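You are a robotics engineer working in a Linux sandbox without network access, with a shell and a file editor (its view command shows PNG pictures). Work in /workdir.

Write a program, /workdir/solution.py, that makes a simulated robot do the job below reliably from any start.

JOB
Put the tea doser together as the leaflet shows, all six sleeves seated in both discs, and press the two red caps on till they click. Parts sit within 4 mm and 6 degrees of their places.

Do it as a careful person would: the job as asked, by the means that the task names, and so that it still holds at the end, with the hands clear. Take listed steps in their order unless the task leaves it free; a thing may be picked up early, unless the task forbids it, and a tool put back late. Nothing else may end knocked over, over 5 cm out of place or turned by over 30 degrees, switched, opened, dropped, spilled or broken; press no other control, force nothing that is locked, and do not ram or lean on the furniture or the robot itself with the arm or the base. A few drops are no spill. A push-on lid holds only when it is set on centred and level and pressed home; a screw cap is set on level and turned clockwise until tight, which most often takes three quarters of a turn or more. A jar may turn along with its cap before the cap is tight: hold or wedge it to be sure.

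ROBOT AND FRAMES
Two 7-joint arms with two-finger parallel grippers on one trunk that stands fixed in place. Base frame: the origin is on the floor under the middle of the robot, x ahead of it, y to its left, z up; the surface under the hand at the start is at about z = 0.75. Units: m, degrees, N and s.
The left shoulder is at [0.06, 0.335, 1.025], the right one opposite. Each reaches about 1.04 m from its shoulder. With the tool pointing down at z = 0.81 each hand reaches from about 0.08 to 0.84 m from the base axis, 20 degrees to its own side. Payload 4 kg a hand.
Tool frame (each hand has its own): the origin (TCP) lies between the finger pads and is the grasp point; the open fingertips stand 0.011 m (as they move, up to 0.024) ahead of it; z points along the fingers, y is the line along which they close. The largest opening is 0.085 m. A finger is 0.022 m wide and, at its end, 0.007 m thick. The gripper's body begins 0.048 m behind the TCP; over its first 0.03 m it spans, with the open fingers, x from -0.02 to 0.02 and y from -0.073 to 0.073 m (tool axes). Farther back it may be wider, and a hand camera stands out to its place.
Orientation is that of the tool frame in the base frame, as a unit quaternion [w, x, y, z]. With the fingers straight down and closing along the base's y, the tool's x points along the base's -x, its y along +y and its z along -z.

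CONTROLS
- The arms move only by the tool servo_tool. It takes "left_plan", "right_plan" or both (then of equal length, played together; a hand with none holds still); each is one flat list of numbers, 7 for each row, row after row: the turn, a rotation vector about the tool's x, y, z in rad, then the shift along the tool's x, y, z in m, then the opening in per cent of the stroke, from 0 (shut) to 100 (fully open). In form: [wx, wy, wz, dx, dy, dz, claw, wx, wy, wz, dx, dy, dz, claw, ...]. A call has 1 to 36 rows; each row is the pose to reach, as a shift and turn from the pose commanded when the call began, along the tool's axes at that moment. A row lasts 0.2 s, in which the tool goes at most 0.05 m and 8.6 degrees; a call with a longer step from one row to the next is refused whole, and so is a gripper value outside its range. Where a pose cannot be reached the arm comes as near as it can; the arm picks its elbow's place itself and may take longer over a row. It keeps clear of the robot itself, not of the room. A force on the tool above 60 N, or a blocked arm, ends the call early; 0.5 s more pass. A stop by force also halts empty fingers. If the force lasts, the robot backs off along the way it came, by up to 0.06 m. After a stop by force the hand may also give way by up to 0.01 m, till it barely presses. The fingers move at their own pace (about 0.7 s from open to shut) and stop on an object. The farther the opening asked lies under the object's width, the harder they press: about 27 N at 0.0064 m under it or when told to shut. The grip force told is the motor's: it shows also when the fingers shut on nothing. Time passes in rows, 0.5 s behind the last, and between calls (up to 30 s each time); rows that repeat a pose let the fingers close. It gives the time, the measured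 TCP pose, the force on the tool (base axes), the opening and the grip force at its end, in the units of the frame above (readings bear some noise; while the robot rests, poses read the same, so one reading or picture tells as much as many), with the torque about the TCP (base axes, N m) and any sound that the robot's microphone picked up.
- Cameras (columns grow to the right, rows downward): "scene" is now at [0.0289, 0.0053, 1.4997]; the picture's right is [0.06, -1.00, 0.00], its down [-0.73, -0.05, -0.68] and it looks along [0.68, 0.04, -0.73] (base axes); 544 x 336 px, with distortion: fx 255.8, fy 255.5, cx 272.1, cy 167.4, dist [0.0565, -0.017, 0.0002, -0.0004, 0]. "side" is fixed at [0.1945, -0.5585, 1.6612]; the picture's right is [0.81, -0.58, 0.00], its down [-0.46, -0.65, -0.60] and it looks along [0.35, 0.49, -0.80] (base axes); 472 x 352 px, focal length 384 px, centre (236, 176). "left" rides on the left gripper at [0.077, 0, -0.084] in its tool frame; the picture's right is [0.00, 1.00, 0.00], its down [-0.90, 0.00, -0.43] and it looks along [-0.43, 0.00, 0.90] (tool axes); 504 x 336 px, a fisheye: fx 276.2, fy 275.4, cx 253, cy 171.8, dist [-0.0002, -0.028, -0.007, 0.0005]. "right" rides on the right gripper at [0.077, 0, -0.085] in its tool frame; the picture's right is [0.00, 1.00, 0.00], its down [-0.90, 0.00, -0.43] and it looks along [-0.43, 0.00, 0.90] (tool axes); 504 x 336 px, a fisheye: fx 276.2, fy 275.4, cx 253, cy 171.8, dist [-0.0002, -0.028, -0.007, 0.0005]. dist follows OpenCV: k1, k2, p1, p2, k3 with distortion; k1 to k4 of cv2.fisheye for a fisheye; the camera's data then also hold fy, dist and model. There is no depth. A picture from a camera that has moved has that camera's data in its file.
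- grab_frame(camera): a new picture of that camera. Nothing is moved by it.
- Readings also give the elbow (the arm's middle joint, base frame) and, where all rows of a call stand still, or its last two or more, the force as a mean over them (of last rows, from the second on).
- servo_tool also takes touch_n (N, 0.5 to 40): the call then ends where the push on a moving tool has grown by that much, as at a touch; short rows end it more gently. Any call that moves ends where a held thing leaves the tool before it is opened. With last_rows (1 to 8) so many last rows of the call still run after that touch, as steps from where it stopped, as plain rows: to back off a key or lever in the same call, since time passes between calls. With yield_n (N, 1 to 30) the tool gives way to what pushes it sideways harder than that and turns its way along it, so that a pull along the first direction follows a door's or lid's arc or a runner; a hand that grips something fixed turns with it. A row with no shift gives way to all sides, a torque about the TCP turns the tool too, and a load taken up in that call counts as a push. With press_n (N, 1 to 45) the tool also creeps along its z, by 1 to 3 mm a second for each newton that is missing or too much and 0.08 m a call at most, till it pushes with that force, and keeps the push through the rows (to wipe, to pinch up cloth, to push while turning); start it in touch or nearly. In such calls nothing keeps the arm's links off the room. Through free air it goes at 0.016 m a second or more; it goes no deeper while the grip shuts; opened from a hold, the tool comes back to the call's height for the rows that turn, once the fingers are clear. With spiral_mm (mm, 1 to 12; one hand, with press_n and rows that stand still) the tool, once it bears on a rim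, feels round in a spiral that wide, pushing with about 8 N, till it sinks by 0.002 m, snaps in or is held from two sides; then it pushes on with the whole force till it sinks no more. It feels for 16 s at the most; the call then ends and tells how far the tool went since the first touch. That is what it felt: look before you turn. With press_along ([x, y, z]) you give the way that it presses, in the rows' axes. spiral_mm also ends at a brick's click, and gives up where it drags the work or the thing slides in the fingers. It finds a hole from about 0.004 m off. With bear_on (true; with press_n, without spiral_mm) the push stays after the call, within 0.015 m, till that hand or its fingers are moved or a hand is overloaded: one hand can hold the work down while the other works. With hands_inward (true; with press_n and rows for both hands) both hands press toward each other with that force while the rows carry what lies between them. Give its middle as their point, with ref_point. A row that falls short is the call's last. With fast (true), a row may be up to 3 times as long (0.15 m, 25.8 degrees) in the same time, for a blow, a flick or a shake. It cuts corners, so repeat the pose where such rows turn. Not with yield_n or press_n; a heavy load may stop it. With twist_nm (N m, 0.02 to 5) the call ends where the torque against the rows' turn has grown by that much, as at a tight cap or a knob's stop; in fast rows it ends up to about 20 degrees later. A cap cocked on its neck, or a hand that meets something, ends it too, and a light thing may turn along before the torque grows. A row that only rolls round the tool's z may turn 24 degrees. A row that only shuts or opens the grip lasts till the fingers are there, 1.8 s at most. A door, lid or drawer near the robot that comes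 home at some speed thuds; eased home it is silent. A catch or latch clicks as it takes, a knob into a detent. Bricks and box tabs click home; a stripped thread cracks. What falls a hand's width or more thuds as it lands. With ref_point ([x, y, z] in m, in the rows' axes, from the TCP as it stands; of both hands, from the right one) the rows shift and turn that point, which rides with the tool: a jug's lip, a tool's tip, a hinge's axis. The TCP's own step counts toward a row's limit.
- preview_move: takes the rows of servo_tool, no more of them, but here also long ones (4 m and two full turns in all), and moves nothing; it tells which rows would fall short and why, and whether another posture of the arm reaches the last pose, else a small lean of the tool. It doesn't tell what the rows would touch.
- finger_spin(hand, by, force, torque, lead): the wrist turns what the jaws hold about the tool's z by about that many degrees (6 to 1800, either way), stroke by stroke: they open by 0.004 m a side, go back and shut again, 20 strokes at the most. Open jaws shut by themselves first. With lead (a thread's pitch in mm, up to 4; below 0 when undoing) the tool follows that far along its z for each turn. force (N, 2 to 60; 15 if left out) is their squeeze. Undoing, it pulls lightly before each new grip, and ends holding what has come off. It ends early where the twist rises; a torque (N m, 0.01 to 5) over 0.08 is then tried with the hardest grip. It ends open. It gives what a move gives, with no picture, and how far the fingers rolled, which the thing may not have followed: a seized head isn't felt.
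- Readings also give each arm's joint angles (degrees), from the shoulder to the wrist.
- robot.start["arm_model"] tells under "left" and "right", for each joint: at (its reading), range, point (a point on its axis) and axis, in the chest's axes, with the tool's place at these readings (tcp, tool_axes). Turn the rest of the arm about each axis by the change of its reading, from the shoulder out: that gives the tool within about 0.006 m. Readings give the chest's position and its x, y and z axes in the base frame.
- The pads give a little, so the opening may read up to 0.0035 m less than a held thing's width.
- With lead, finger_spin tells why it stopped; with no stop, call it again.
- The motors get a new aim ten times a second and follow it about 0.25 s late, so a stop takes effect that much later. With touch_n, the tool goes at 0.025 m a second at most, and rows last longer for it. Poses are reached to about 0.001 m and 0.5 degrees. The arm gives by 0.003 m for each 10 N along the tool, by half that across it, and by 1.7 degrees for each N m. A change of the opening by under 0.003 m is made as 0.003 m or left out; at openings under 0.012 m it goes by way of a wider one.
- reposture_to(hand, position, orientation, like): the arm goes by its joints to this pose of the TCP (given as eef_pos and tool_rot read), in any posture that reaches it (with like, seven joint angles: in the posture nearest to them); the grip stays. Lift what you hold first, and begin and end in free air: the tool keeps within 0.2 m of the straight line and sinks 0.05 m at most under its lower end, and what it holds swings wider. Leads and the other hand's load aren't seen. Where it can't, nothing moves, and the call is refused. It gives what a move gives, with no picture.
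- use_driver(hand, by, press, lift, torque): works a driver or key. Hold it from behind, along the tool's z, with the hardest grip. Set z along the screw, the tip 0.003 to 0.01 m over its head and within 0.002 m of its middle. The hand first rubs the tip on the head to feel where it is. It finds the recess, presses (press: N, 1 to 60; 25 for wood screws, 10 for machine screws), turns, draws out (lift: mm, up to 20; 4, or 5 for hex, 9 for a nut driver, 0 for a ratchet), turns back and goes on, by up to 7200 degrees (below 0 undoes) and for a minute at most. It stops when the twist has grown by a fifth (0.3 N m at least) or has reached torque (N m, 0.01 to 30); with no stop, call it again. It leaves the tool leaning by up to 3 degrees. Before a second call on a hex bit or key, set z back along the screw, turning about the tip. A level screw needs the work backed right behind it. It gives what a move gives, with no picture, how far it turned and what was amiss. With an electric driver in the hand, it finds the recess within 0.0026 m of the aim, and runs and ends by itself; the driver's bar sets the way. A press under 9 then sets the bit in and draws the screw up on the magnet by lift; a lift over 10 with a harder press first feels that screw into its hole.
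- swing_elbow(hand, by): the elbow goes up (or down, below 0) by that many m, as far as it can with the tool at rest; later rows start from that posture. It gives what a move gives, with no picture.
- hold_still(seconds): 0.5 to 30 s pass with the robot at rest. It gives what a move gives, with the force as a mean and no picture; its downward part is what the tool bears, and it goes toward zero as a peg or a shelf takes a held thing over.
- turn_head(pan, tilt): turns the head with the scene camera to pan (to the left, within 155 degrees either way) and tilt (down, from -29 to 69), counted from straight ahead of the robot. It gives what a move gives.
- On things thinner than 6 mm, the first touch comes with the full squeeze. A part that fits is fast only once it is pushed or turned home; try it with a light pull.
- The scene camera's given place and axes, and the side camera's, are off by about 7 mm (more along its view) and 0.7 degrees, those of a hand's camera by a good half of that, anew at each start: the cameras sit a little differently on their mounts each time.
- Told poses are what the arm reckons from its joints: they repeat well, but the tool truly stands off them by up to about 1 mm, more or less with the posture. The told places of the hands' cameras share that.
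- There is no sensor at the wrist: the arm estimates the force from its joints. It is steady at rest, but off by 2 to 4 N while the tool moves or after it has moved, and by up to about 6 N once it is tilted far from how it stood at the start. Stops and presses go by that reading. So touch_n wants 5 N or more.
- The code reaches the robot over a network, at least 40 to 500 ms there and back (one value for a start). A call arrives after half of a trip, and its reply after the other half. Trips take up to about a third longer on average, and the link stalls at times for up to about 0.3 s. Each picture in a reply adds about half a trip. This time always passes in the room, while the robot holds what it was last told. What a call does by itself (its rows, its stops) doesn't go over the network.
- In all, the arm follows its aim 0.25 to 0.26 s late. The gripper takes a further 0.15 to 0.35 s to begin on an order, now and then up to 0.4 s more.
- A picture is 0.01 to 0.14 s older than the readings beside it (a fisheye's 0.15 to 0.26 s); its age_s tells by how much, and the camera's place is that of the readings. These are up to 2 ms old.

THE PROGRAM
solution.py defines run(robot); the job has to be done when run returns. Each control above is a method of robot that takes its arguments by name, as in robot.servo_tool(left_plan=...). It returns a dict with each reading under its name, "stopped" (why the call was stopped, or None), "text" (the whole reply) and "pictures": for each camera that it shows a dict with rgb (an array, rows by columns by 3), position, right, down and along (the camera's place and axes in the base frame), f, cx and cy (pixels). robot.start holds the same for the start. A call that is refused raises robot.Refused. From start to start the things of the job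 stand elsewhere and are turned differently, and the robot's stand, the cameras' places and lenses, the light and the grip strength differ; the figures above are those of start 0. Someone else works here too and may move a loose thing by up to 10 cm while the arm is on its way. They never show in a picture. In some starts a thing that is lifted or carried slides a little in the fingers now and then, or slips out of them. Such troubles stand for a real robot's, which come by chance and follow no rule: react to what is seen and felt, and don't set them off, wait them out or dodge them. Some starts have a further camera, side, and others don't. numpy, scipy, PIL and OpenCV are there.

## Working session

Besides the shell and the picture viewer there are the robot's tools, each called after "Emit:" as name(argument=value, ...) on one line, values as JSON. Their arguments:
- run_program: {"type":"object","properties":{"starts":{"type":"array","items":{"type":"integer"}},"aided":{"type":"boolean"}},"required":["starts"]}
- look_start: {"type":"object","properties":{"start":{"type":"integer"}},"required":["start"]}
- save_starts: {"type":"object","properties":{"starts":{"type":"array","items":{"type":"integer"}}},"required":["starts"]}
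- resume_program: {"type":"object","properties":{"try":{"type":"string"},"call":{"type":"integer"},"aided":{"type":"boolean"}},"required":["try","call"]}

Start 0 reads:
time: 0.0
left_eef_pos: [0.4363, 0.1444, 1.1167]
left_tool_rot: [0.0, 0.0, 1.0, 0.0]
left_force: [0.0, 0.0, 0.0]
left_ft_torque: [0.0, 0.0, 0.0]
left_opening: 0.0853
left_grasp_force: 0.1
left_joint angles: [4.1, 17.1, -31.5, 75.8, 8.9, 89.5, 145.6]
left_elbow: [0.181, 0.328, 1.4279]
right_eef_pos: [0.4707, -0.2703, 1.084]
right_tool_rot: [-0.001, -0.001, 1.0, 0.001]
right_force: [0.0, 0.0, 0.0]
right_ft_torque: [0.0, 0.0, 0.0]
right_opening: 0.0853
right_grasp_force: 0.0
right_joint angles: [-37.6, 34.5, -82.1, 81.3, 34.1, 92.7, 139.1]
right_elbow: [0.2381, -0.4812, 1.375]
chest position: [0.0, 0.0001, 1.0247]
chest axes: [[1.0, -0.0002, 0.0], [0.0002, 1.0, 0.0], [0.0, 0.0, 1.0]]
head pan, tilt: [3.6, 47.2]
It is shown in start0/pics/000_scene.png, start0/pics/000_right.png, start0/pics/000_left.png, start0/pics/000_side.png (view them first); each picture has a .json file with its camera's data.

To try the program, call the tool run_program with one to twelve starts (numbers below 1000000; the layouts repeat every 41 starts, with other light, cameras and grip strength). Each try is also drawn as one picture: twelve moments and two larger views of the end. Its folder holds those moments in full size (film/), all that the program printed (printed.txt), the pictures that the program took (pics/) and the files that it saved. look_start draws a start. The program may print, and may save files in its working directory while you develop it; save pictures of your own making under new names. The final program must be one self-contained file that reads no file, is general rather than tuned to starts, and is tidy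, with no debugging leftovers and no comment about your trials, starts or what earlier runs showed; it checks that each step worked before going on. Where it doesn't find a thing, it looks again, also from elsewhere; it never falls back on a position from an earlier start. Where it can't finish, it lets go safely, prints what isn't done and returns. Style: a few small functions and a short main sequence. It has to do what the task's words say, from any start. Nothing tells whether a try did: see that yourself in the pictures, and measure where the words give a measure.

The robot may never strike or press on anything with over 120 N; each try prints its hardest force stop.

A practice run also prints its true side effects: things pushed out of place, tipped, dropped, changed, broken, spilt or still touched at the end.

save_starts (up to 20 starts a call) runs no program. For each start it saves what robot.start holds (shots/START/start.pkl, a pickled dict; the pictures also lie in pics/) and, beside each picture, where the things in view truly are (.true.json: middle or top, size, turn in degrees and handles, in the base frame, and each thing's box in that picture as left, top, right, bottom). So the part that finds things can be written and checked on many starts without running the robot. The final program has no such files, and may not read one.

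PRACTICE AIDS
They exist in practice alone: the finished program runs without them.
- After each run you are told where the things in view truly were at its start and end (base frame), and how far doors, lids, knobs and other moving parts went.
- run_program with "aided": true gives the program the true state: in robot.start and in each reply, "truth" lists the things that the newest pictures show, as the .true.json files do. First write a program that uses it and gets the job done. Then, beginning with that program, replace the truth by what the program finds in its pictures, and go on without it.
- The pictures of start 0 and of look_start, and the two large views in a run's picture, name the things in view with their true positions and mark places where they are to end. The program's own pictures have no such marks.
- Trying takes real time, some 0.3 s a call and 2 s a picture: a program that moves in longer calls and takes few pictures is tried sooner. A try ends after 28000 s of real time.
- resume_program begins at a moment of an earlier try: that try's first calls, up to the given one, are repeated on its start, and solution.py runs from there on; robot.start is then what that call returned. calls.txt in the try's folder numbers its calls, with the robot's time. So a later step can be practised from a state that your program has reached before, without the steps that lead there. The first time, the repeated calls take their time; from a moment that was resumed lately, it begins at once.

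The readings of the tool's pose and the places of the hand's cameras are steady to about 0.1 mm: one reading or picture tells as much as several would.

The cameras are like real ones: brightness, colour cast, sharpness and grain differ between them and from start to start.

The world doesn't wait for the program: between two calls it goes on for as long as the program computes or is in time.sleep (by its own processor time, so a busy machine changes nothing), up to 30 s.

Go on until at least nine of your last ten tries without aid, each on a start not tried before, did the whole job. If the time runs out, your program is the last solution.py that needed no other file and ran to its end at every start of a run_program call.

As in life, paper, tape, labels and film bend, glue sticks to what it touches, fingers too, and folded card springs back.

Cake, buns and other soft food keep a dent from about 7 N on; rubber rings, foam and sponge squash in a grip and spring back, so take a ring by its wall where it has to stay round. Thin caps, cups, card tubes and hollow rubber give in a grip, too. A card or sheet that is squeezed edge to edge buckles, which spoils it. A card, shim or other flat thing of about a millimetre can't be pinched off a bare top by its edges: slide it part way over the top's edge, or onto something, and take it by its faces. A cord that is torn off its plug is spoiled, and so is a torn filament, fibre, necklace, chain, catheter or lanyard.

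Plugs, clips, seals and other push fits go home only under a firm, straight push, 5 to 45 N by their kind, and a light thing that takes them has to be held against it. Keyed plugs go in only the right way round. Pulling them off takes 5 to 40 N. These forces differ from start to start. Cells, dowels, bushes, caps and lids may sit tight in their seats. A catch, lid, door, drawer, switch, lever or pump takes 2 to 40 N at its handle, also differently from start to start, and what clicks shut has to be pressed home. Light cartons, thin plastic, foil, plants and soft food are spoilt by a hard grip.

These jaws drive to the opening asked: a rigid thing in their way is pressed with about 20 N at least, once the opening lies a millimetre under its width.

```bash
cd /workdir; ls -laR . | head -50; cat start0/pics/*.json; nproc; free -g; python3 -c "import cv2, scipy, numpy, sys; print(cv2.__version__, scipy.__version__, numpy.__version__, sys.version)"; pip list 2>/dev/null
```

```text
.:
total 16
drwxr-xr-x  4 agent agent 4096 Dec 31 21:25 .
drwxr-xr-x 22 root  root  4096 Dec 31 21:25 ..
drwxr-xr-x  2 agent agent 4096 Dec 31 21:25 pics
drwxr-xr-x  3 agent agent 4096 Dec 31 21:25 start0

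./pics:
total 8
drwxr-xr-x 2 agent agent 4096 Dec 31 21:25 .
drwxr-xr-x 4 agent agent 4096 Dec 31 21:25 ..

./start0:
total 12
drwxr-xr-x 3 agent agent 4096 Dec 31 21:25 .
drwxr-xr-x 4 agent agent 4096 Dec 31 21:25 ..
drwxr-xr-x 2 agent agent 4096 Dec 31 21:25 pics

./start0/pics:
total 1116
drwxr-xr-x 2 agent agent   4096 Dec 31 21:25 .
drwxr-xr-x 3 agent agent   4096 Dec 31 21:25 ..
-rw-r--r-- 1 agent agent    270 Jan  1  1970 000_left.json
-rw-r--r-- 1 agent agent 251389 Jan  1  1970 000_left.png
-rw-r--r-- 1 agent agent    271 Jan  1  1970 000_right.json
-rw-r--r-- 1 agent agent 274646 Jan  1  1970 000_right.png
-rw-r--r-- 1 agent agent    274 Jan  1  1970 000_scene.json
-rw-r--r-- 1 agent agent 279587 Jan  1  1970 000_scene.png
-rw-r--r-- 1 agent agent    196 Jan  1  1970 000_side.json
-rw-r--r-- 1 agent agent 302312 Jan  1  1970 000_side.png
{"position": [0.3604, 0.1442, 1.2009], "right": [0.0008, 1.0, 0.0007], "down": [0.9023, -0.001, 0.4313], "along": [0.4313, 0.0002, -0.9023], "f": 276.2, "cx": 253.0, "cy": 171.8, "fy": 275.4, "dist": [-0.0002, -0.028, -0.007, 0.0005], "model": "fisheye", "age_s": 0.204}{"position": [0.3931, -0.269, 1.1687], "right": [-0.0016, 1.0, 0.0017], "down": [0.9027, 0.0007, 0.4303], "along": [0.4303, 0.0022, -0.9027], "f": 276.2, "cx": 253.0, "cy": 171.8, "fy": 275.4, "dist": [-0.0002, -0.028, -0.007, 0.0005], "model": "fisheye", "age_s": 0.244}{"position": [0.0289, 0.0053, 1.4997], "right": [0.0626, -0.998, 0.0], "down": [-0.7324, -0.0459, -0.6793], "along": [0.678, 0.0425, -0.7339], "f": 255.8, "cx": 272.1, "cy": 167.4, "fy": 255.5, "dist": [0.0565, -0.017, 0.0002, -0.0004, 0], "model": "radial", "age_s": 0.038}{"position": [0.1945, -0.5585, 1.6612], "right": [0.8132, -0.582, 0.0], "down": [-0.4649, -0.6497, -0.6015], "along": [0.35, 0.4891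, -0.7989], "f": 383.7, "cx": 236.0, "cy": 176.0, "age_s": 0.083}2
               total        used        free      shared  buff/cache   available
Mem:               3           0           3           0           0           3
Swap:              0           0           0
4.12.0 1.16.1 2.3.5 3.13.15 (main, Aug  5 2026, 12:25:43) [GCC 15.3.0]
```

View /workdir/start0/pics/000_scene.png

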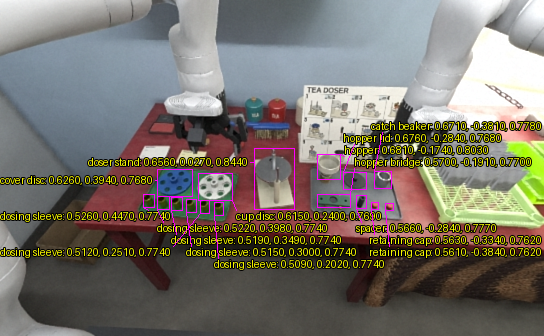

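View /workdir/start0/pics/000_right.png

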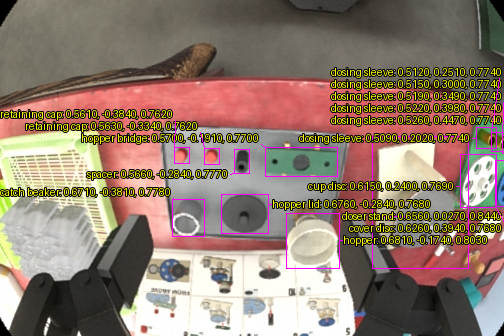

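View /workdir/start0/pics/000_left.png

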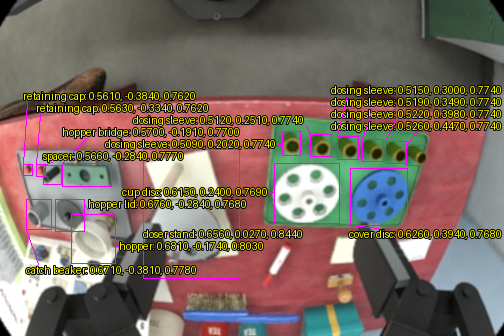

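View /workdir/start0/pics/000_side.png

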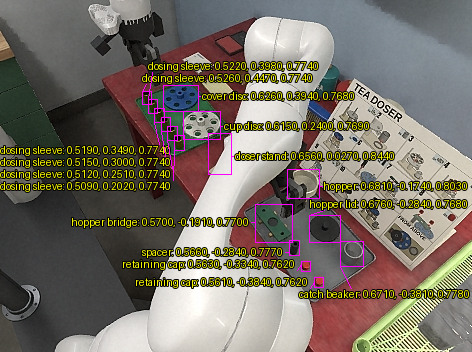

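Emit:
save_starts(starts=[0,1,2,3,4,5,6,7,8,9,10,11,12,13,14,15,16,17,18,19])

```text
shots/0: start.pkl, pics/000_scene.true.json, pics/000_right.true.json, pics/000_left.true.json, pics/000_side.true.json
shots/1: start.pkl, pics/000_scene.true.json, pics/000_right.true.json, pics/000_left.true.json, pics/000_side.true.json
shots/2: start.pkl, pics/000_scene.true.json, pics/000_right.true.json, pics/000_left.true.json, pics/000_side.true.json
shots/3: start.pkl, pics/000_scene.true.json, pics/000_right.true.json, pics/000_left.true.json, pics/000_side.true.json
shots/4: start.pkl, pics/000_scene.true.json, pics/000_right.true.json, pics/000_left.true.json, pics/000_side.true.json
shots/5: start.pkl, pics/000_scene.true.json, pics/000_right.true.json, pics/000_left.true.json, pics/000_side.true.json
shots/6: start.pkl, pics/000_scene.true.json, pics/000_right.true.json, pics/000_left.true.json, pics/000_side.true.json
shots/7: start.pkl, pics/000_scene.true.json, pics/000_right.true.json, pics/000_left.true.json, pics/000_side.true.json
shots/8: start.pkl, pics/000_scene.true.json, pics/000_right.true.json, pics/000_left.true.json, pics/000_side.true.json
shots/9: start.pkl, pics/000_scene.true.json, pics/000_right.true.json, pics/000_left.true.json, pics/000_side.true.json
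shots/10: start.pkl, pics/000_scene.true.json, pics/000_right.true.json, pics/000_left.true.json, pics/000_side.true.json
shots/11: start.pkl, pics/000_scene.true.json, pics/000_right.true.json, pics/000_left.true.json, pics/000_side.true.json
shots/12: start.pkl, pics/000_scene.true.json, pics/000_right.true.json, pics/000_left.true.json, pics/000_side.true.json
shots/13: start.pkl, pics/000_scene.true.json, pics/000_right.true.json, pics/000_left.true.json, pics/000_side.true.json
shots/14: start.pkl, pics/000_scene.true.json, pics/000_right.true.json, pics/000_left.true.json, pics/000_side.true.json
shots/15: start.pkl, pics/000_scene.true.json, pics/000_right.true.json, pics/000_left.true.json, pics/000_side.true.json
shots/16: start.pkl, pics/000_scene.true.json, pics/000_right.true.json, pics/000_left.true.json, pics/000_side.true.json
shots/17: start.pkl, pics/000_scene.true.json, pics/000_right.true.json, pics/000_left.true.json, pics/000_side.true.json
shots/18: start.pkl, pics/000_scene.true.json, pics/000_right.true.json, pics/000_left.true.json, pics/000_side.true.json
shots/19: start.pkl, pics/000_scene.true.json, pics/000_right.true.json, pics/000_left.true.json, pics/000_side.true.json
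```

Emit:
save_starts(starts=[20,21,22,23,24,25,26,27,28,29])

```text
shots/20: start.pkl, pics/000_scene.true.json, pics/000_right.true.json, pics/000_left.true.json, pics/000_side.true.json
shots/21: start.pkl, pics/000_scene.true.json, pics/000_right.true.json, pics/000_left.true.json, pics/000_side.true.json
shots/22: start.pkl, pics/000_scene.true.json, pics/000_right.true.json, pics/000_left.true.json, pics/000_side.true.json
shots/23: start.pkl, pics/000_scene.true.json, pics/000_right.true.json, pics/000_left.true.json, pics/000_side.true.json
shots/24: start.pkl, pics/000_scene.true.json, pics/000_right.true.json, pics/000_left.true.json, pics/000_side.true.json
shots/25: start.pkl, pics/000_scene.true.json, pics/000_right.true.json, pics/000_left.true.json, pics/000_side.true.json
shots/26: start.pkl, pics/000_scene.true.json, pics/000_right.true.json, pics/000_left.true.json, pics/000_side.true.json
shots/27: start.pkl, pics/000_scene.true.json, pics/000_right.true.json, pics/000_left.true.json, pics/000_side.true.json
shots/28: start.pkl, pics/000_scene.true.json, pics/000_right.true.json, pics/000_left.true.json, pics/000_side.true.json
shots/29: start.pkl, pics/000_scene.true.json, pics/000_right.true.json, pics/000_left.true.json, pics/000_side.true.json
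```

```bash
cd /workdir; ls -R shots/0; cat shots/0/pics/000_scene.true.json; python3 -c "
import pickle
s=pickle.load(open('shots/0/start.pkl','rb'))
for k,v in s.items():
    if k=='pictures':
        for c,p in v.items(): print(c,{a:(b if a!='rgb' else b.shape) for a,b in p.items()})
    else: print(k,repr(v))
"
```

```text
shots/0:
pics
start.pkl

shots/0/pics:
000_left.json
000_left.png
000_left.true.json
000_right.json
000_right.png
000_right.true.json
000_scene.json
000_scene.png
000_scene.true.json
000_side.json
000_side.png
000_side.true.json
{"time_s": 0.0, "things": [{"name": "doser stand", "centre": [0.656, 0.027, 0.844], "size": [0.24, 0.128, 0.187], "yaw": 11.0, "tilt": 0, "foot_top_z": [0.75, 0.937], "box": [254, 148, 294, 209]}, {"name": "cup disc", "centre": [0.615, 0.24, 0.769], "size": [0.125, 0.124, 0.03], "yaw": -79.0, "tilt": 0, "foot_top_z": [0.754, 0.784], "box": [198, 173, 232, 200]}, {"name": "cover disc", "centre": [0.626, 0.394, 0.768], "size": [0.125, 0.124, 0.028], "yaw": -79.0, "tilt": 0, "foot_top_z": [0.754, 0.782], "box": [157, 169, 192, 196]}, {"name": "dosing sleeve", "centre": [0.526, 0.447, 0.774], "size": [0.026, 0.026, 0.04], "yaw": -94.0, "tilt": 0, "foot_top_z": [0.754, 0.794], "box": [143, 194, 154, 207]}, {"name": "dosing sleeve", "centre": [0.522, 0.398, 0.774], "size": [0.026, 0.026, 0.04], "yaw": -94.0, "tilt": 0, "foot_top_z": [0.754, 0.794], "box": [157, 196, 169, 209]}, {"name": "dosing sleeve", "centre": [0.519, 0.349, 0.774], "size": [0.026, 0.026, 0.04], "yaw": -94.0, "tilt": 0, "foot_top_z": [0.754, 0.794], "box": [171, 197, 182, 210]}, {"name": "dosing sleeve", "centre": [0.515, 0.3, 0.774], "size": [0.026, 0.026, 0.04], "yaw": -94.0, "tilt": 0, "foot_top_z": [0.754, 0.794], "box": [186, 199, 196, 212]}, {"name": "dosing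 sleeve", "centre": [0.512, 0.251, 0.774], "size": [0.026, 0.026, 0.04], "yaw": -94.0, "tilt": 0, "foot_top_z": [0.754, 0.794], "box": [200, 200, 209, 213]}, {"name": "dosing sleeve", "centre": [0.509, 0.202, 0.774], "size": [0.026, 0.026, 0.04], "yaw": -94.0, "tilt": 0, "foot_top_z": [0.754, 0.794], "box": [214, 202, 223, 215]}, {"name": "spacer", "centre": [0.566, -0.284, 0.777], "size": [0.02, 0.02, 0.046], "yaw": -93.0, "tilt": 0, "foot_top_z": [0.754, 0.8], "box": [356, 195, 366, 208]}, {"name": "hopper bridge", "centre": [0.57, -0.191, 0.77], "size": [0.112, 0.042, 0.008], "yaw": -93.0, "tilt": 0, "foot_top_z": [0.766, 0.774], "box": [317, 194, 350, 207]}, {"name": "hopper", "centre": [0.681, -0.174, 0.803], "size": [0.08, 0.08, 0.098], "yaw": -93.0, "tilt": 0, "foot_top_z": [0.754, 0.852], "box": [317, 154, 340, 179]}, {"name": "hopper lid", "centre": [0.676, -0.284, 0.768], "size": [0.082, 0.082, 0.028], "yaw": -93.0, "tilt": 0, "foot_top_z": [0.754, 0.782], "box": [343, 172, 366, 189]}, {"name": "catch beaker", "centre": [0.671, -0.381, 0.778], "size": [0.046, 0.046, 0.048], "yaw": -93.0, "tilt": 0, "foot_top_z": [0.754, 0.802], "box": [374, 171, 391, 188]}, {"name": "retaining cap", "centre": [0.563, -0.334, 0.762], "size": [0.02, 0.02, 0.017], "yaw": -93.0, "tilt": 0, "foot_top_z": [0.754, 0.771], "box": [371, 202, 378, 209]}, {"name": "retaining cap", "centre": [0.561, -0.384, 0.762], "size": [0.02, 0.02, 0.017], "yaw": -93.0, "tilt": 0, "foot_top_z": [0.754, 0.771], "box": [385, 203, 393, 210]}]}stopped None
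text 'time: 0.0\nleft_eef_pos: [0.4363, 0.1444, 1.1167]\nleft_tool_rot: [0.0, 0.0, 1.0, 0.0]\nleft_force: [0.0, 0.0, 0.0]\nleft_ft_torque: [0.0, 0.0, 0.0]\nleft_opening: 0.0853\nleft_grasp_force: 0.1\nleft_joint angles: [4.1, 17.1, -31.5, 75.8, 8.9, 89.5, 145.6]\nleft_elbow: [0.181, 0.328, 1.4279]\nright_eef_pos: [0.4707, -0.2703, 1.084]\nright_tool_rot: [-0.001, -0.001, 1.0, 0.001]\nright_force: [0.0, 0.0, 0.0]\nright_ft_torque: [0.0, 0.0, 0.0]\nright_opening: 0.0853\nright_grasp_force: 0.0\nright_joint angles: [-37.6, 34.5, -82.1, 81.3, 34.1, 92.7, 139.1]\nright_elbow: [0.2381, -0.4812, 1.375]\nchest position: [0.0, 0.0001, 1.0247]\nchest axes: [[1.0, -0.0002, 0.0], [0.0002, 1.0, 0.0], [0.0, 0.0, 1.0]]\nhead pan, tilt: [3.6, 47.2]'
time 0.0
left_eef_pos [0.4363, 0.1444, 1.1167]
left_tool_rot [0.0, 0.0, 1.0, 0.0]
left_force [0.0, 0.0, 0.0]
left_ft_torque [0.0, 0.0, 0.0]
left_opening 0.0853
left_grasp_force 0.1
left_joint angles [4.1, 17.1, -31.5, 75.8, 8.9, 89.5, 145.6]
left_elbow [0.181, 0.328, 1.4279]
right_eef_pos [0.4707, -0.2703, 1.084]
right_tool_rot [-0.001, -0.001, 1.0, 0.001]
right_force [0.0, 0.0, 0.0]
right_ft_torque [0.0, 0.0, 0.0]
right_opening 0.0853
right_grasp_force 0.0
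right_joint angles [-37.6, 34.5, -82.1, 81.3, 34.1, 92.7, 139.1]
right_elbow [0.2381, -0.4812, 1.375]
chest position [0.0, 0.0001, 1.0247]
chest axes [[1.0, -0.0002, 0.0], [0.0002, 1.0, 0.0], [0.0, 0.0, 1.0]]
head pan, tilt [3.6, 47.2]
scene {'position': array([0.0289, 0.0053, 1.4997]), 'right': array([ 0.0626, -0.998 ,  0.    ]), 'down': array([-0.7324, -0.0459, -0.6793]), 'along': array([ 0.678 ,  0.0425, -0.7339]), 'f': 255.8, 'cx': 272.1, 'cy': 167.4, 'fy': 255.5, 'dist': array([ 0.0565, -0.017 ,  0.0002, -0.0004,  0.    ]), 'model': 'radial', 'age_s': 0.038, 'rgb': (336, 544, 3)}
right {'position': array([ 0.3931, -0.269 ,  1.1687]), 'right': array([-0.0016,  1.    ,  0.0017]), 'down': array([9.027e-01, 7.000e-04, 4.303e-01]), 'along': array([ 0.4303,  0.0022, -0.9027]), 'f': 276.2, 'cx': 253.0, 'cy': 171.8, 'fy': 275.4, 'dist': array([-0.0002, -0.028 , -0.007 ,  0.0005]), 'model': 'fisheye', 'age_s': 0.244, 'rgb': (336, 504, 3)}
left {'position': array([0.3604, 0.1442, 1.2009]), 'right': array([8.e-04, 1.e+00, 7.e-04]), 'down': array([ 0.9023, -0.001 ,  0.4313]), 'along': array([ 4.313e-01,  2.000e-04, -9.023e-01]), 'f': 276.2, 'cx': 253.0, 'cy': 171.8, 'fy': 275.4, 'dist': array([-0.0002, -0.028 , -0.007 ,  0.0005]), 'model': 'fisheye', 'age_s': 0.204, 'rgb': (336, 504, 3)}
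side {'position': array([ 0.1945, -0.5585,  1.6612]), 'right': array([ 0.8132, -0.582 ,  0.    ]), 'down': array([-0.4649, -0.6497, -0.6015]), 'along': array([ 0.35  ,  0.4891, -0.7989]), 'f': 383.7, 'cx': 236.0, 'cy': 176.0, 'age_s': 0.083, 'rgb': (352, 472, 3)}
arm_model {'left': {'at': [4.06, 17.14, -31.47, 75.78, 8.87, 89.5, 145.57], 'range': [[-175.0, 175.0], [-126.0, 126.0], [-175.0, 175.0], [2.0, 145.0], [-175.0, 175.0], [-117.0, 117.0], [-175.0, 175.0]], 'point': [[0.06, 0.33, -0.1284], [0.0604, 0.3354, 0.0], [0.1227, 0.3373, 0.201], [0.181, 0.3277, 0.4031], [0.3492, 0.2046, 0.4022], [0.4365, 0.1445, 0.4012], [0.4364, 0.1444, 0.2338]], 'axis': [[0.0, 0.0, -1.0], [0.0708, 0.9975, 0.0], [0.294, -0.0209, 0.9556], [0.558, 0.8154, -0.1539], [0.8244, -0.5659, -0.0089], [0.5659, 0.8245, 0.0003], [0.0001, 0.0003, -1.0]], 'slides': [False, False, False, False, False, False, False], 'tcp': [0.4364, 0.1444, 0.0917], 'tool_axes': [[-1.0, 0.0006, -0.0001], [0.0006, 1.0, 0.0003], [0.0001, 0.0003, -1.0]]}, 'right': {'at': [-37.58, 34.5, -82.09, 81.34, 34.07, 92.7, 139.09], 'range': [[-175.0, 175.0], [-126.0, 126.0], [-175.0, 175.0], [2.0, 145.0], [-175.0, 175.0], [-117.0, 117.0], [-175.0, 175.0]], 'point': [[0.06, -0.33, -0.1284], [0.0567, -0.3343, 0.0], [0.1473, -0.412, 0.1734], [0.2381, -0.4808, 0.3503], [0.3916, -0.3403, 0.3637], [0.4713, -0.2707, 0.3687], [0.471, -0.2703, 0.2012]], 'axis': [[0.0, 0.0, 1.0], [0.6099, 0.7925, 0.0], [-0.4489, 0.3455, -0.8241], [-0.563, 0.6069, 0.561], [-0.7536, -0.6556, -0.047], [-0.6564, 0.7544, 0.0018], [0.0012, -0.0013, 1.0]], 'slides': [False, False, False, False, False, False, False], 'tcp': [0.4708, -0.2702, 0.0592], 'tool_axes': [[-1.0, -0.002, 0.0012], [-0.002, 1.0, 0.0013], [-0.0012, 0.0013, -1.0]]}}
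```

```bash
cd /workdir; mkdir -p tmp; cat > tools_montage.py <<'E'
import sys
from PIL import Image
def montage(files,out,cols,scale=1.0):
    ims=[Image.open(f).convert('RGB') for f in files]
    w=max(i.width for i in ims);h=max(i.height for i in ims)
    w=int(w*scale);h=int(h*scale)
    rows=(len(ims)+cols-1)//cols
    M=Image.new('RGB',(w*cols,h*rows))
    for k,i in enumerate(ims):
        M.paste(i.resize((int(i.width*scale),int(i.height*scale)),Image.LANCZOS),((k%cols)*w,(k//cols)*h))
    M.save(out)
if __name__=='__main__':
    montage(sys.argv[4:],sys.argv[1],int(sys.argv[2]),float(sys.argv[3]))
E
python3 tools_montage.py tmp/m.png 3 1 $(for i in 0 1 2 3 4 5 6 7 8 9 10 11; do echo shots/$i/pics/000_scene.png; done)
python3 - <<'E'
import json
for i in range(30):
    t=json.load(open(f'/workdir/shots/{i}/pics/000_scene.true.json'))['things']
    d={}
    for x in t: d.setdefault(x['name'],[]).append(x)
    print(i,len(t),' | '.join(f"{n[:9]} {v[0]['centre'][0]:.3f},{v[0]['centre'][1]:.3f} y{v[0]['yaw']:.0f}" for n,v in d.items() if n in('doser stand','cup disc','cover disc','dosing sleeve','hopper bridge','hopper','catch beaker')), d['doser stand'][0]['size'],d['doser stand'][0]['foot_top_z'])
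E
```

```text
0 16 doser sta 0.656,0.027 y11 | cup disc 0.615,0.240 y-79 | cover dis 0.626,0.394 y-79 | dosing sl 0.526,0.447 y-94 | hopper br 0.570,-0.191 y-93 | hopper 0.681,-0.174 y-93 | catch bea 0.671,-0.381 y-93 [0.24, 0.128, 0.187] [0.75, 0.937]
1 16 doser sta 0.601,0.131 y-162 | cup disc 0.629,0.323 y-75 | cover dis 0.629,0.477 y-75 | dosing sl 0.525,0.522 y-90 | hopper br 0.530,-0.134 y-96 | hopper 0.642,-0.122 y-96 | catch bea 0.622,-0.329 y-96 [0.24, 0.128, 0.187] [0.75, 0.937]
2 16 doser sta 0.774,0.057 y-4 | cup disc 0.713,0.242 y-73 | cover dis 0.707,0.396 y-73 | dosing sl 0.601,0.437 y-88 | hopper br 0.657,-0.227 y-98 | hopper 0.770,-0.221 y-98 | catch bea 0.739,-0.426 y-98 [0.24, 0.128, 0.187] [0.75, 0.937]
3 16 doser sta 0.690,0.000 y-91 | cup disc 0.679,0.223 y-75 | cover dis 0.679,0.377 y-75 | dosing sl 0.575,0.422 y-90 | hopper br 0.603,-0.270 y-90 | hopper 0.713,-0.246 y-90 | catch bea 0.715,-0.454 y-90 [0.24, 0.128, 0.187] [0.75, 0.937]
4 16 doser sta 0.691,-0.073 y-5 | cup disc 0.670,0.141 y-74 | cover dis 0.666,0.295 y-74 | dosing sl 0.561,0.338 y-89 | hopper br 0.603,-0.326 y-94 | hopper 0.715,-0.312 y-94 | catch bea 0.699,-0.519 y-94 [0.24, 0.128, 0.187] [0.75, 0.937]
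5 16 doser sta 0.691,-0.056 y-156 | cup disc 0.728,0.154 y-71 | cover dis 0.718,0.308 y-71 | dosing sl 0.611,0.346 y-86 | hopper br 0.665,-0.291 y-90 | hopper 0.775,-0.269 y-90 | catch bea 0.773,-0.477 y-90 [0.24, 0.128, 0.187] [0.75, 0.937]
6 16 doser sta 0.734,-0.090 y176 | cup disc 0.670,0.108 y-74 | cover dis 0.667,0.262 y-74 | dosing sl 0.562,0.306 y-89 | hopper br 0.593,-0.300 y-96 | hopper 0.705,-0.289 y-96 | catch bea 0.682,-0.496 y-96 [0.24, 0.128, 0.187] [0.75, 0.937]
7 16 doser sta 0.688,-0.011 y-173 | cup disc 0.714,0.208 y-73 | cover dis 0.708,0.362 y-73 | dosing sl 0.602,0.403 y-88 | hopper br 0.643,-0.214 y-98 | hopper 0.755,-0.206 y-98 | catch bea 0.727,-0.412 y-98 [0.24, 0.128, 0.187] [0.75, 0.937]
8 16 doser sta 0.610,-0.054 y-92 | cup disc 0.624,0.208 y-78 | cover dis 0.631,0.361 y-78 | dosing sl 0.529,0.412 y-93 | hopper br 0.527,-0.275 y-89 | hopper 0.637,-0.251 y-89 | catch bea 0.640,-0.459 y-89 [0.24, 0.128, 0.187] [0.75, 0.937]
9 16 doser sta 0.689,-0.021 y-2 | cup disc 0.681,0.182 y-72 | cover dis 0.673,0.336 y-72 | dosing sl 0.567,0.376 y-87 | hopper br 0.609,-0.291 y-90 | hopper 0.719,-0.268 y-90 | catch bea 0.719,-0.476 y-90 [0.24, 0.128, 0.187] [0.75, 0.937]
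10 16 doser sta 0.771,-0.085 y0 | cup disc 0.726,0.098 y-78 | cover dis 0.733,0.252 y-78 | dosing sl 0.632,0.302 y-93 | hopper br 0.664,-0.362 y-96 | hopper 0.776,-0.350 y-96 | catch bea 0.756,-0.557 y-96 [0.24, 0.128, 0.187] [0.75, 0.937]
11 16 doser sta 0.616,0.102 y-89 | cup disc 0.574,0.323 y-72 | cover dis 0.566,0.477 y-72 | dosing sl 0.460,0.517 y-87 | hopper br 0.471,-0.150 y-81 | hopper 0.576,-0.110 y-81 | catch bea 0.608,-0.315 y-81 [0.24, 0.128, 0.187] [0.75, 0.937]
12 16 doser sta 0.608,0.064 y169 | cup disc 0.616,0.268 y-72 | cover dis 0.607,0.422 y-72 | dosing sl 0.501,0.462 y-87 | hopper br 0.529,-0.192 y-89 | hopper 0.638,-0.167 y-89 | catch bea 0.641,-0.375 y-89 [0.24, 0.128, 0.187] [0.75, 0.937]
13 16 doser sta 0.612,0.038 y-91 | cup disc 0.577,0.292 y-70 | cover dis 0.563,0.446 y-70 | dosing sl 0.455,0.481 y-85 | hopper br 0.522,-0.218 y-90 | hopper 0.632,-0.196 y-90 | catch bea 0.631,-0.404 y-90 [0.24, 0.128, 0.187] [0.75, 0.937]
14 16 doser sta 0.712,-0.041 y-90 | cup disc 0.679,0.173 y-75 | cover dis 0.679,0.327 y-75 | dosing sl 0.575,0.372 y-90 | hopper br 0.580,-0.272 y-93 | hopper 0.691,-0.254 y-93 | catch bea 0.682,-0.462 y-93 [0.24, 0.128, 0.187] [0.75, 0.937]
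15 16 doser sta 0.689,-0.011 y178 | cup disc 0.721,0.202 y-79 | cover dis 0.732,0.356 y-79 | dosing sl 0.632,0.409 y-94 | hopper br 0.615,-0.279 y-89 | hopper 0.724,-0.253 y-89 | catch bea 0.728,-0.461 y-89 [0.24, 0.128, 0.187] [0.75, 0.937]
16 16 doser sta 0.749,0.054 y-89 | cup disc 0.712,0.280 y-76 | cover dis 0.713,0.434 y-76 | dosing sl 0.610,0.481 y-91 | hopper br 0.616,-0.204 y-84 | hopper 0.723,-0.169 y-84 | catch bea 0.745,-0.376 y-84 [0.24, 0.128, 0.187] [0.75, 0.937]
17 16 doser sta 0.708,0.042 y-93 | cup disc 0.712,0.282 y-76 | cover dis 0.716,0.436 y-76 | dosing sl 0.613,0.484 y-91 | hopper br 0.618,-0.209 y-88 | hopper 0.727,-0.182 y-88 | catch bea 0.736,-0.389 y-88 [0.24, 0.128, 0.187] [0.75, 0.937]
18 16 doser sta 0.685,-0.050 y137 | cup disc 0.730,0.197 y-74 | cover dis 0.727,0.351 y-74 | dosing sl 0.622,0.394 y-89 | hopper br 0.651,-0.311 y-92 | hopper 0.761,-0.292 y-92 | catch bea 0.754,-0.500 y-92 [0.24, 0.128, 0.187] [0.75, 0.937]
19 16 doser sta 0.649,0.076 y166 | cup disc 0.670,0.316 y-76 | cover dis 0.673,0.470 y-76 | dosing sl 0.569,0.518 y-91 | hopper br 0.607,-0.125 y-101 | hopper 0.720,-0.124 y-101 | catch bea 0.678,-0.328 y-101 [0.24, 0.128, 0.187] [0.75, 0.937]
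20 16 doser sta 0.667,-0.054 y-85 | cup disc 0.626,0.186 y-70 | cover dis 0.612,0.340 y-70 | dosing sl 0.504,0.376 y-85 | hopper br 0.552,-0.301 y-85 | hopper 0.659,-0.269 y-85 | catch bea 0.676,-0.476 y-85 [0.24, 0.128, 0.187] [0.75, 0.937]
21 16 doser sta 0.741,-0.048 y-83 | cup disc 0.725,0.204 y-69 | cover dis 0.710,0.358 y-69 | dosing sl 0.602,0.393 y-84 | hopper br 0.621,-0.306 y-92 | hopper 0.732,-0.287 y-92 | catch bea 0.726,-0.494 y-92 [0.24, 0.128, 0.187] [0.75, 0.937]
22 16 doser sta 0.715,-0.053 y-87 | cup disc 0.668,0.175 y-78 | cover dis 0.677,0.329 y-78 | dosing sl 0.575,0.380 y-93 | hopper br 0.617,-0.309 y-89 | hopper 0.727,-0.283 y-89 | catch bea 0.732,-0.491 y-89 [0.24, 0.128, 0.187] [0.75, 0.937]
23 16 doser sta 0.675,0.082 y-174 | cup disc 0.676,0.294 y-77 | cover dis 0.682,0.448 y-77 | dosing sl 0.580,0.498 y-92 | hopper br 0.598,-0.131 y-99 | hopper 0.710,-0.126 y-99 | catch bea 0.678,-0.331 y-99 [0.24, 0.128, 0.187] [0.75, 0.937]
24 16 doser sta 0.652,0.017 y4 | cup disc 0.624,0.204 y-75 | cover dis 0.625,0.358 y-75 | dosing sl 0.521,0.404 y-90 | hopper br 0.556,-0.156 y-94 | hopper 0.668,-0.141 y-94 | catch bea 0.652,-0.349 y-94 [0.24, 0.128, 0.187] [0.75, 0.937]
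25 16 doser sta 0.699,0.069 y-12 | cup disc 0.722,0.262 y-73 | cover dis 0.716,0.416 y-73 | dosing sl 0.611,0.457 y-88 | hopper br 0.632,-0.200 y-87 | hopper 0.740,-0.171 y-87 | catch bea 0.753,-0.378 y-87 [0.24, 0.128, 0.187] [0.75, 0.937]
26 16 doser sta 0.736,0.050 y-89 | cup disc 0.704,0.281 y-75 | cover dis 0.704,0.435 y-75 | dosing sl 0.599,0.480 y-90 | hopper br 0.625,-0.186 y-90 | hopper 0.735,-0.163 y-90 | catch bea 0.735,-0.371 y-90 [0.24, 0.128, 0.187] [0.75, 0.937]
27 16 doser sta 0.712,-0.056 y-92 | cup disc 0.728,0.194 y-72 | cover dis 0.721,0.347 y-72 | dosing sl 0.615,0.388 y-87 | hopper br 0.612,-0.313 y-87 | hopper 0.720,-0.284 y-87 | catch bea 0.731,-0.492 y-87 [0.24, 0.128, 0.187] [0.75, 0.937]
28 16 doser sta 0.559,-0.049 y-93 | cup disc 0.579,0.173 y-75 | cover dis 0.579,0.327 y-75 | dosing sl 0.475,0.372 y-90 | hopper br 0.503,-0.306 y-93 | hopper 0.614,-0.289 y-93 | catch bea 0.603,-0.497 y-93 [0.24, 0.128, 0.187] [0.75, 0.937]
29 16 doser sta 0.593,-0.115 y155 | cup disc 0.613,0.144 y-74 | cover dis 0.609,0.298 y-74 | dosing sl 0.504,0.341 y-89 | hopper br 0.537,-0.370 y-84 | hopper 0.644,-0.336 y-84 | catch bea 0.666,-0.543 y-84 [0.24, 0.128, 0.187] [0.75, 0.937]
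```

View /workdir/tmp/m.png

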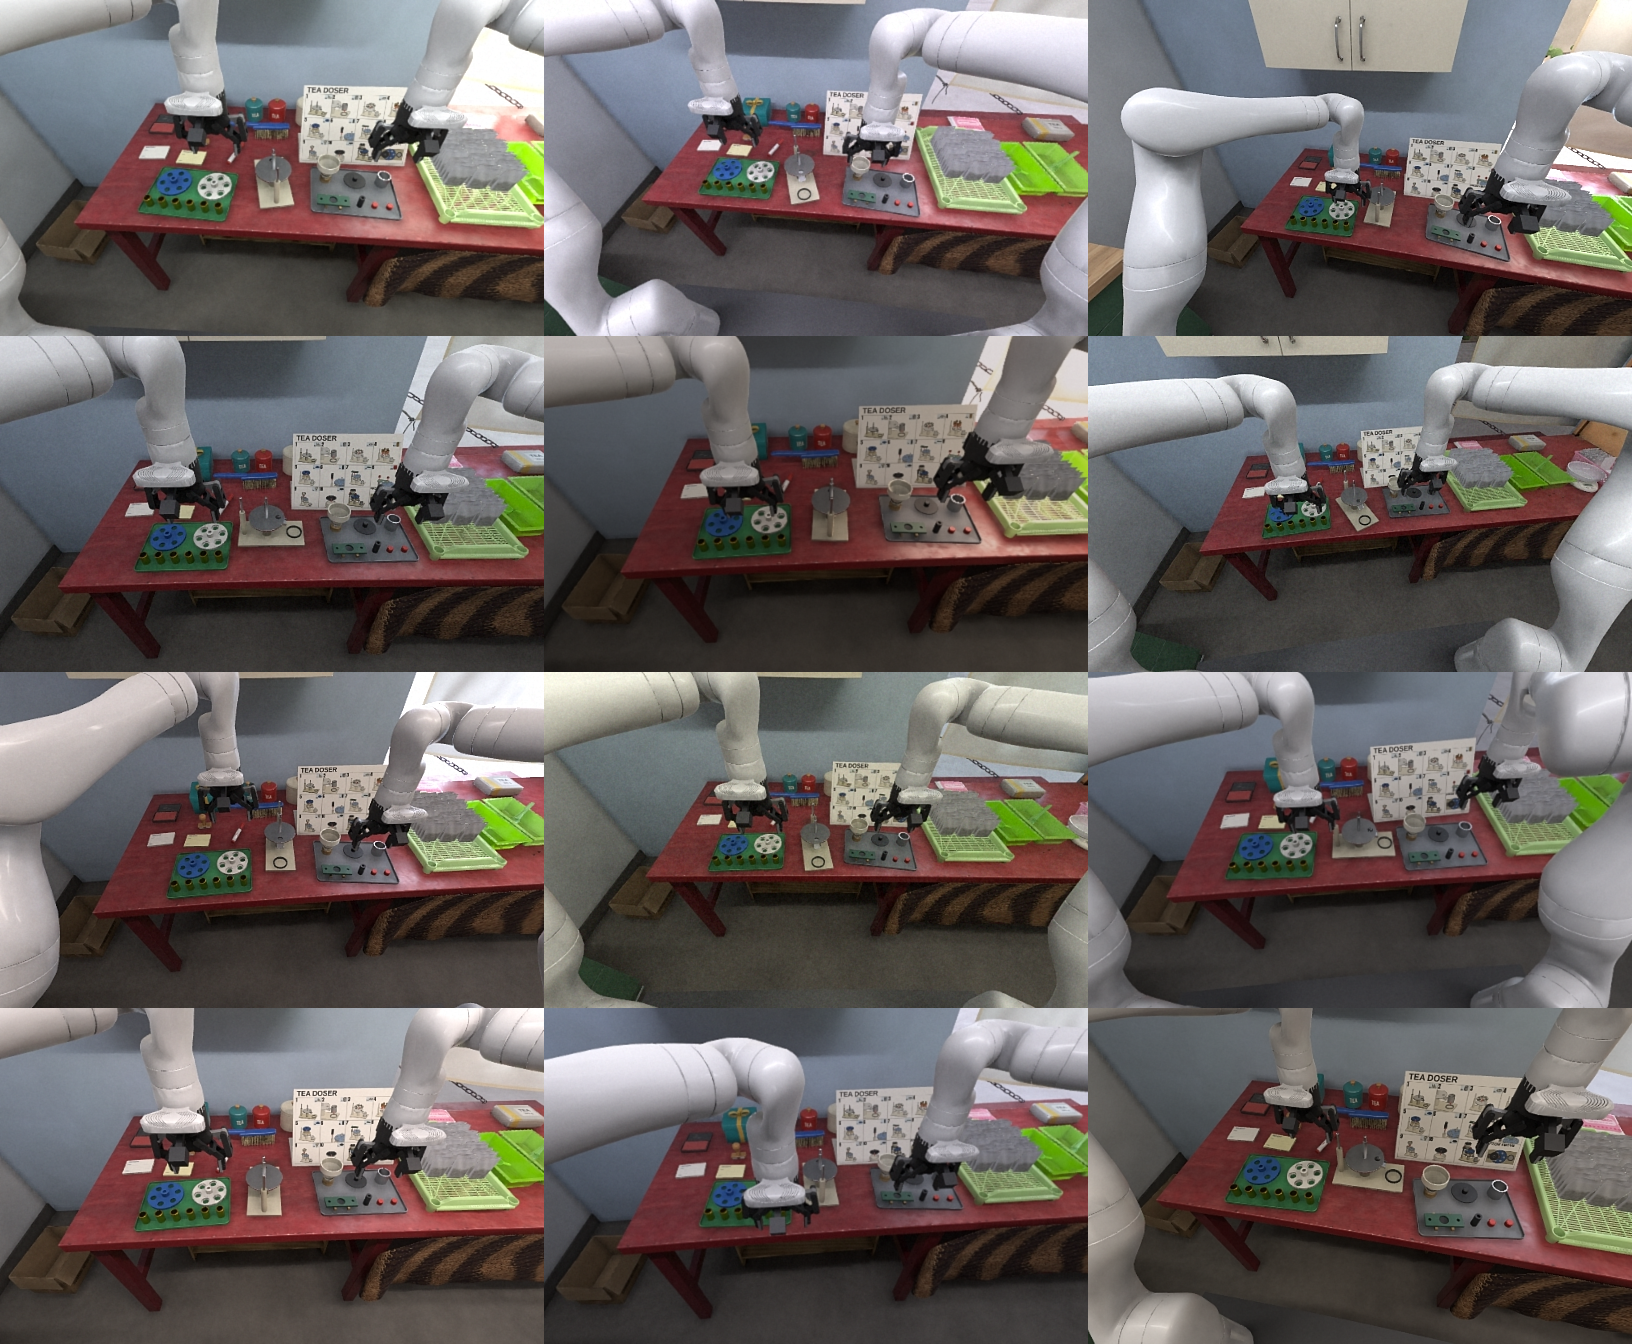

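```bash
cd /workdir; cat > geo.py <<'E'
import numpy as np, cv2, json, pickle
def cam_R(p): return np.array([p['right'],p['down'],p['along']],float)
def K(p): return np.array([[p['f'],0,p['cx']],[0,p.get('fy',p['f']),p['cy']],[0,0,1.]])
def project(p,X):
    X=np.asarray(X,float); sh=X.shape[:-1]
    Xc=(X.reshape(-1,3)-np.array(p['position']))@cam_R(p).T
    d=p.get('dist',[0]*5)
    if p.get('model')=='fisheye':
        r=np.hypot(Xc[:,0],Xc[:,1]); th=np.arctan2(r,Xc[:,2])
        td=th*(1+d[0]*th**2+d[1]*th**4+d[2]*th**6+d[3]*th**8)
        s=td/np.maximum(r,1e-12); x=Xc[:,0]*s;y=Xc[:,1]*s
    else:
        a=Xc[:,0]/Xc[:,2];b=Xc[:,1]/Xc[:,2];r2=a*a+b*b
        k=1+d[0]*r2+d[1]*r2**2+d[4]*r2**3
        x=a*k+2*d[2]*a*b+d[3]*(r2+2*a*a);y=b*k+d[2]*(r2+2*b*b)+2*d[3]*a*b
    return np.stack([p['f']*x+p['cx'],p.get('fy',p['f'])*y+p['cy']],-1).reshape(*sh,2)
def rays(p,uv):
    uv=np.asarray(uv,float).reshape(-1,1,2)
    d=np.array(p.get('dist',[0]*5),float)
    if p.get('model')=='fisheye': n=cv2.fisheye.undistortPoints(uv,K(p),d).reshape(-1,2)
    else: n=cv2.undistortPoints(uv,K(p),d).reshape(-1,2)
    v=np.c_[n,np.ones(len(n))]@cam_R(p)
    return v/np.linalg.norm(v,axis=1,keepdims=True)
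def hit(p,uv,z):
    v=rays(p,uv);o=np.array(p['position'])
    return o+v*((z-o[2])/v[:,2])[:,None]
def tri(obs):
    A=np.zeros((3,3));b=np.zeros(3)
    for p,uv in obs:
        v=rays(p,uv)[0];M=np.eye(3)-np.outer(v,v);A+=M;b+=M@np.array(p['position'])
    return np.linalg.solve(A,b)
def start(i): return pickle.load(open(f'/workdir/shots/{i}/start.pkl','rb'))
def truth(i,c='scene'): return json.load(open(f'/workdir/shots/{i}/pics/000_{c}.true.json'))['things']
E
python3 - <<'E'
from geo import *
P=start(0)['pictures']
print(hit(P['scene'],[(300,162),(410,166)],0.75))
print(tri([(P['scene'],(304,86)),(P['side'],(353,80))]))
print(hit(P['side'],[(304,160),(430,275)],0.75))
E
python3 tools_montage.py tmp/m.png 2 2 shots/0/pics/000_side.png shots/0/pics/000_right.png shots/0/pics/000_left.png shots/3/pics/000_side.png
```

```text
[[ 0.75853917 -0.06275871  0.75      ]
 [ 0.7632896  -0.49558346  0.75      ]]
[ 0.94324715 -0.06140351  0.98221176]
[[ 0.79916899 -0.0721192   0.75      ]
 [ 0.80687772 -0.5325161   0.75      ]]
```

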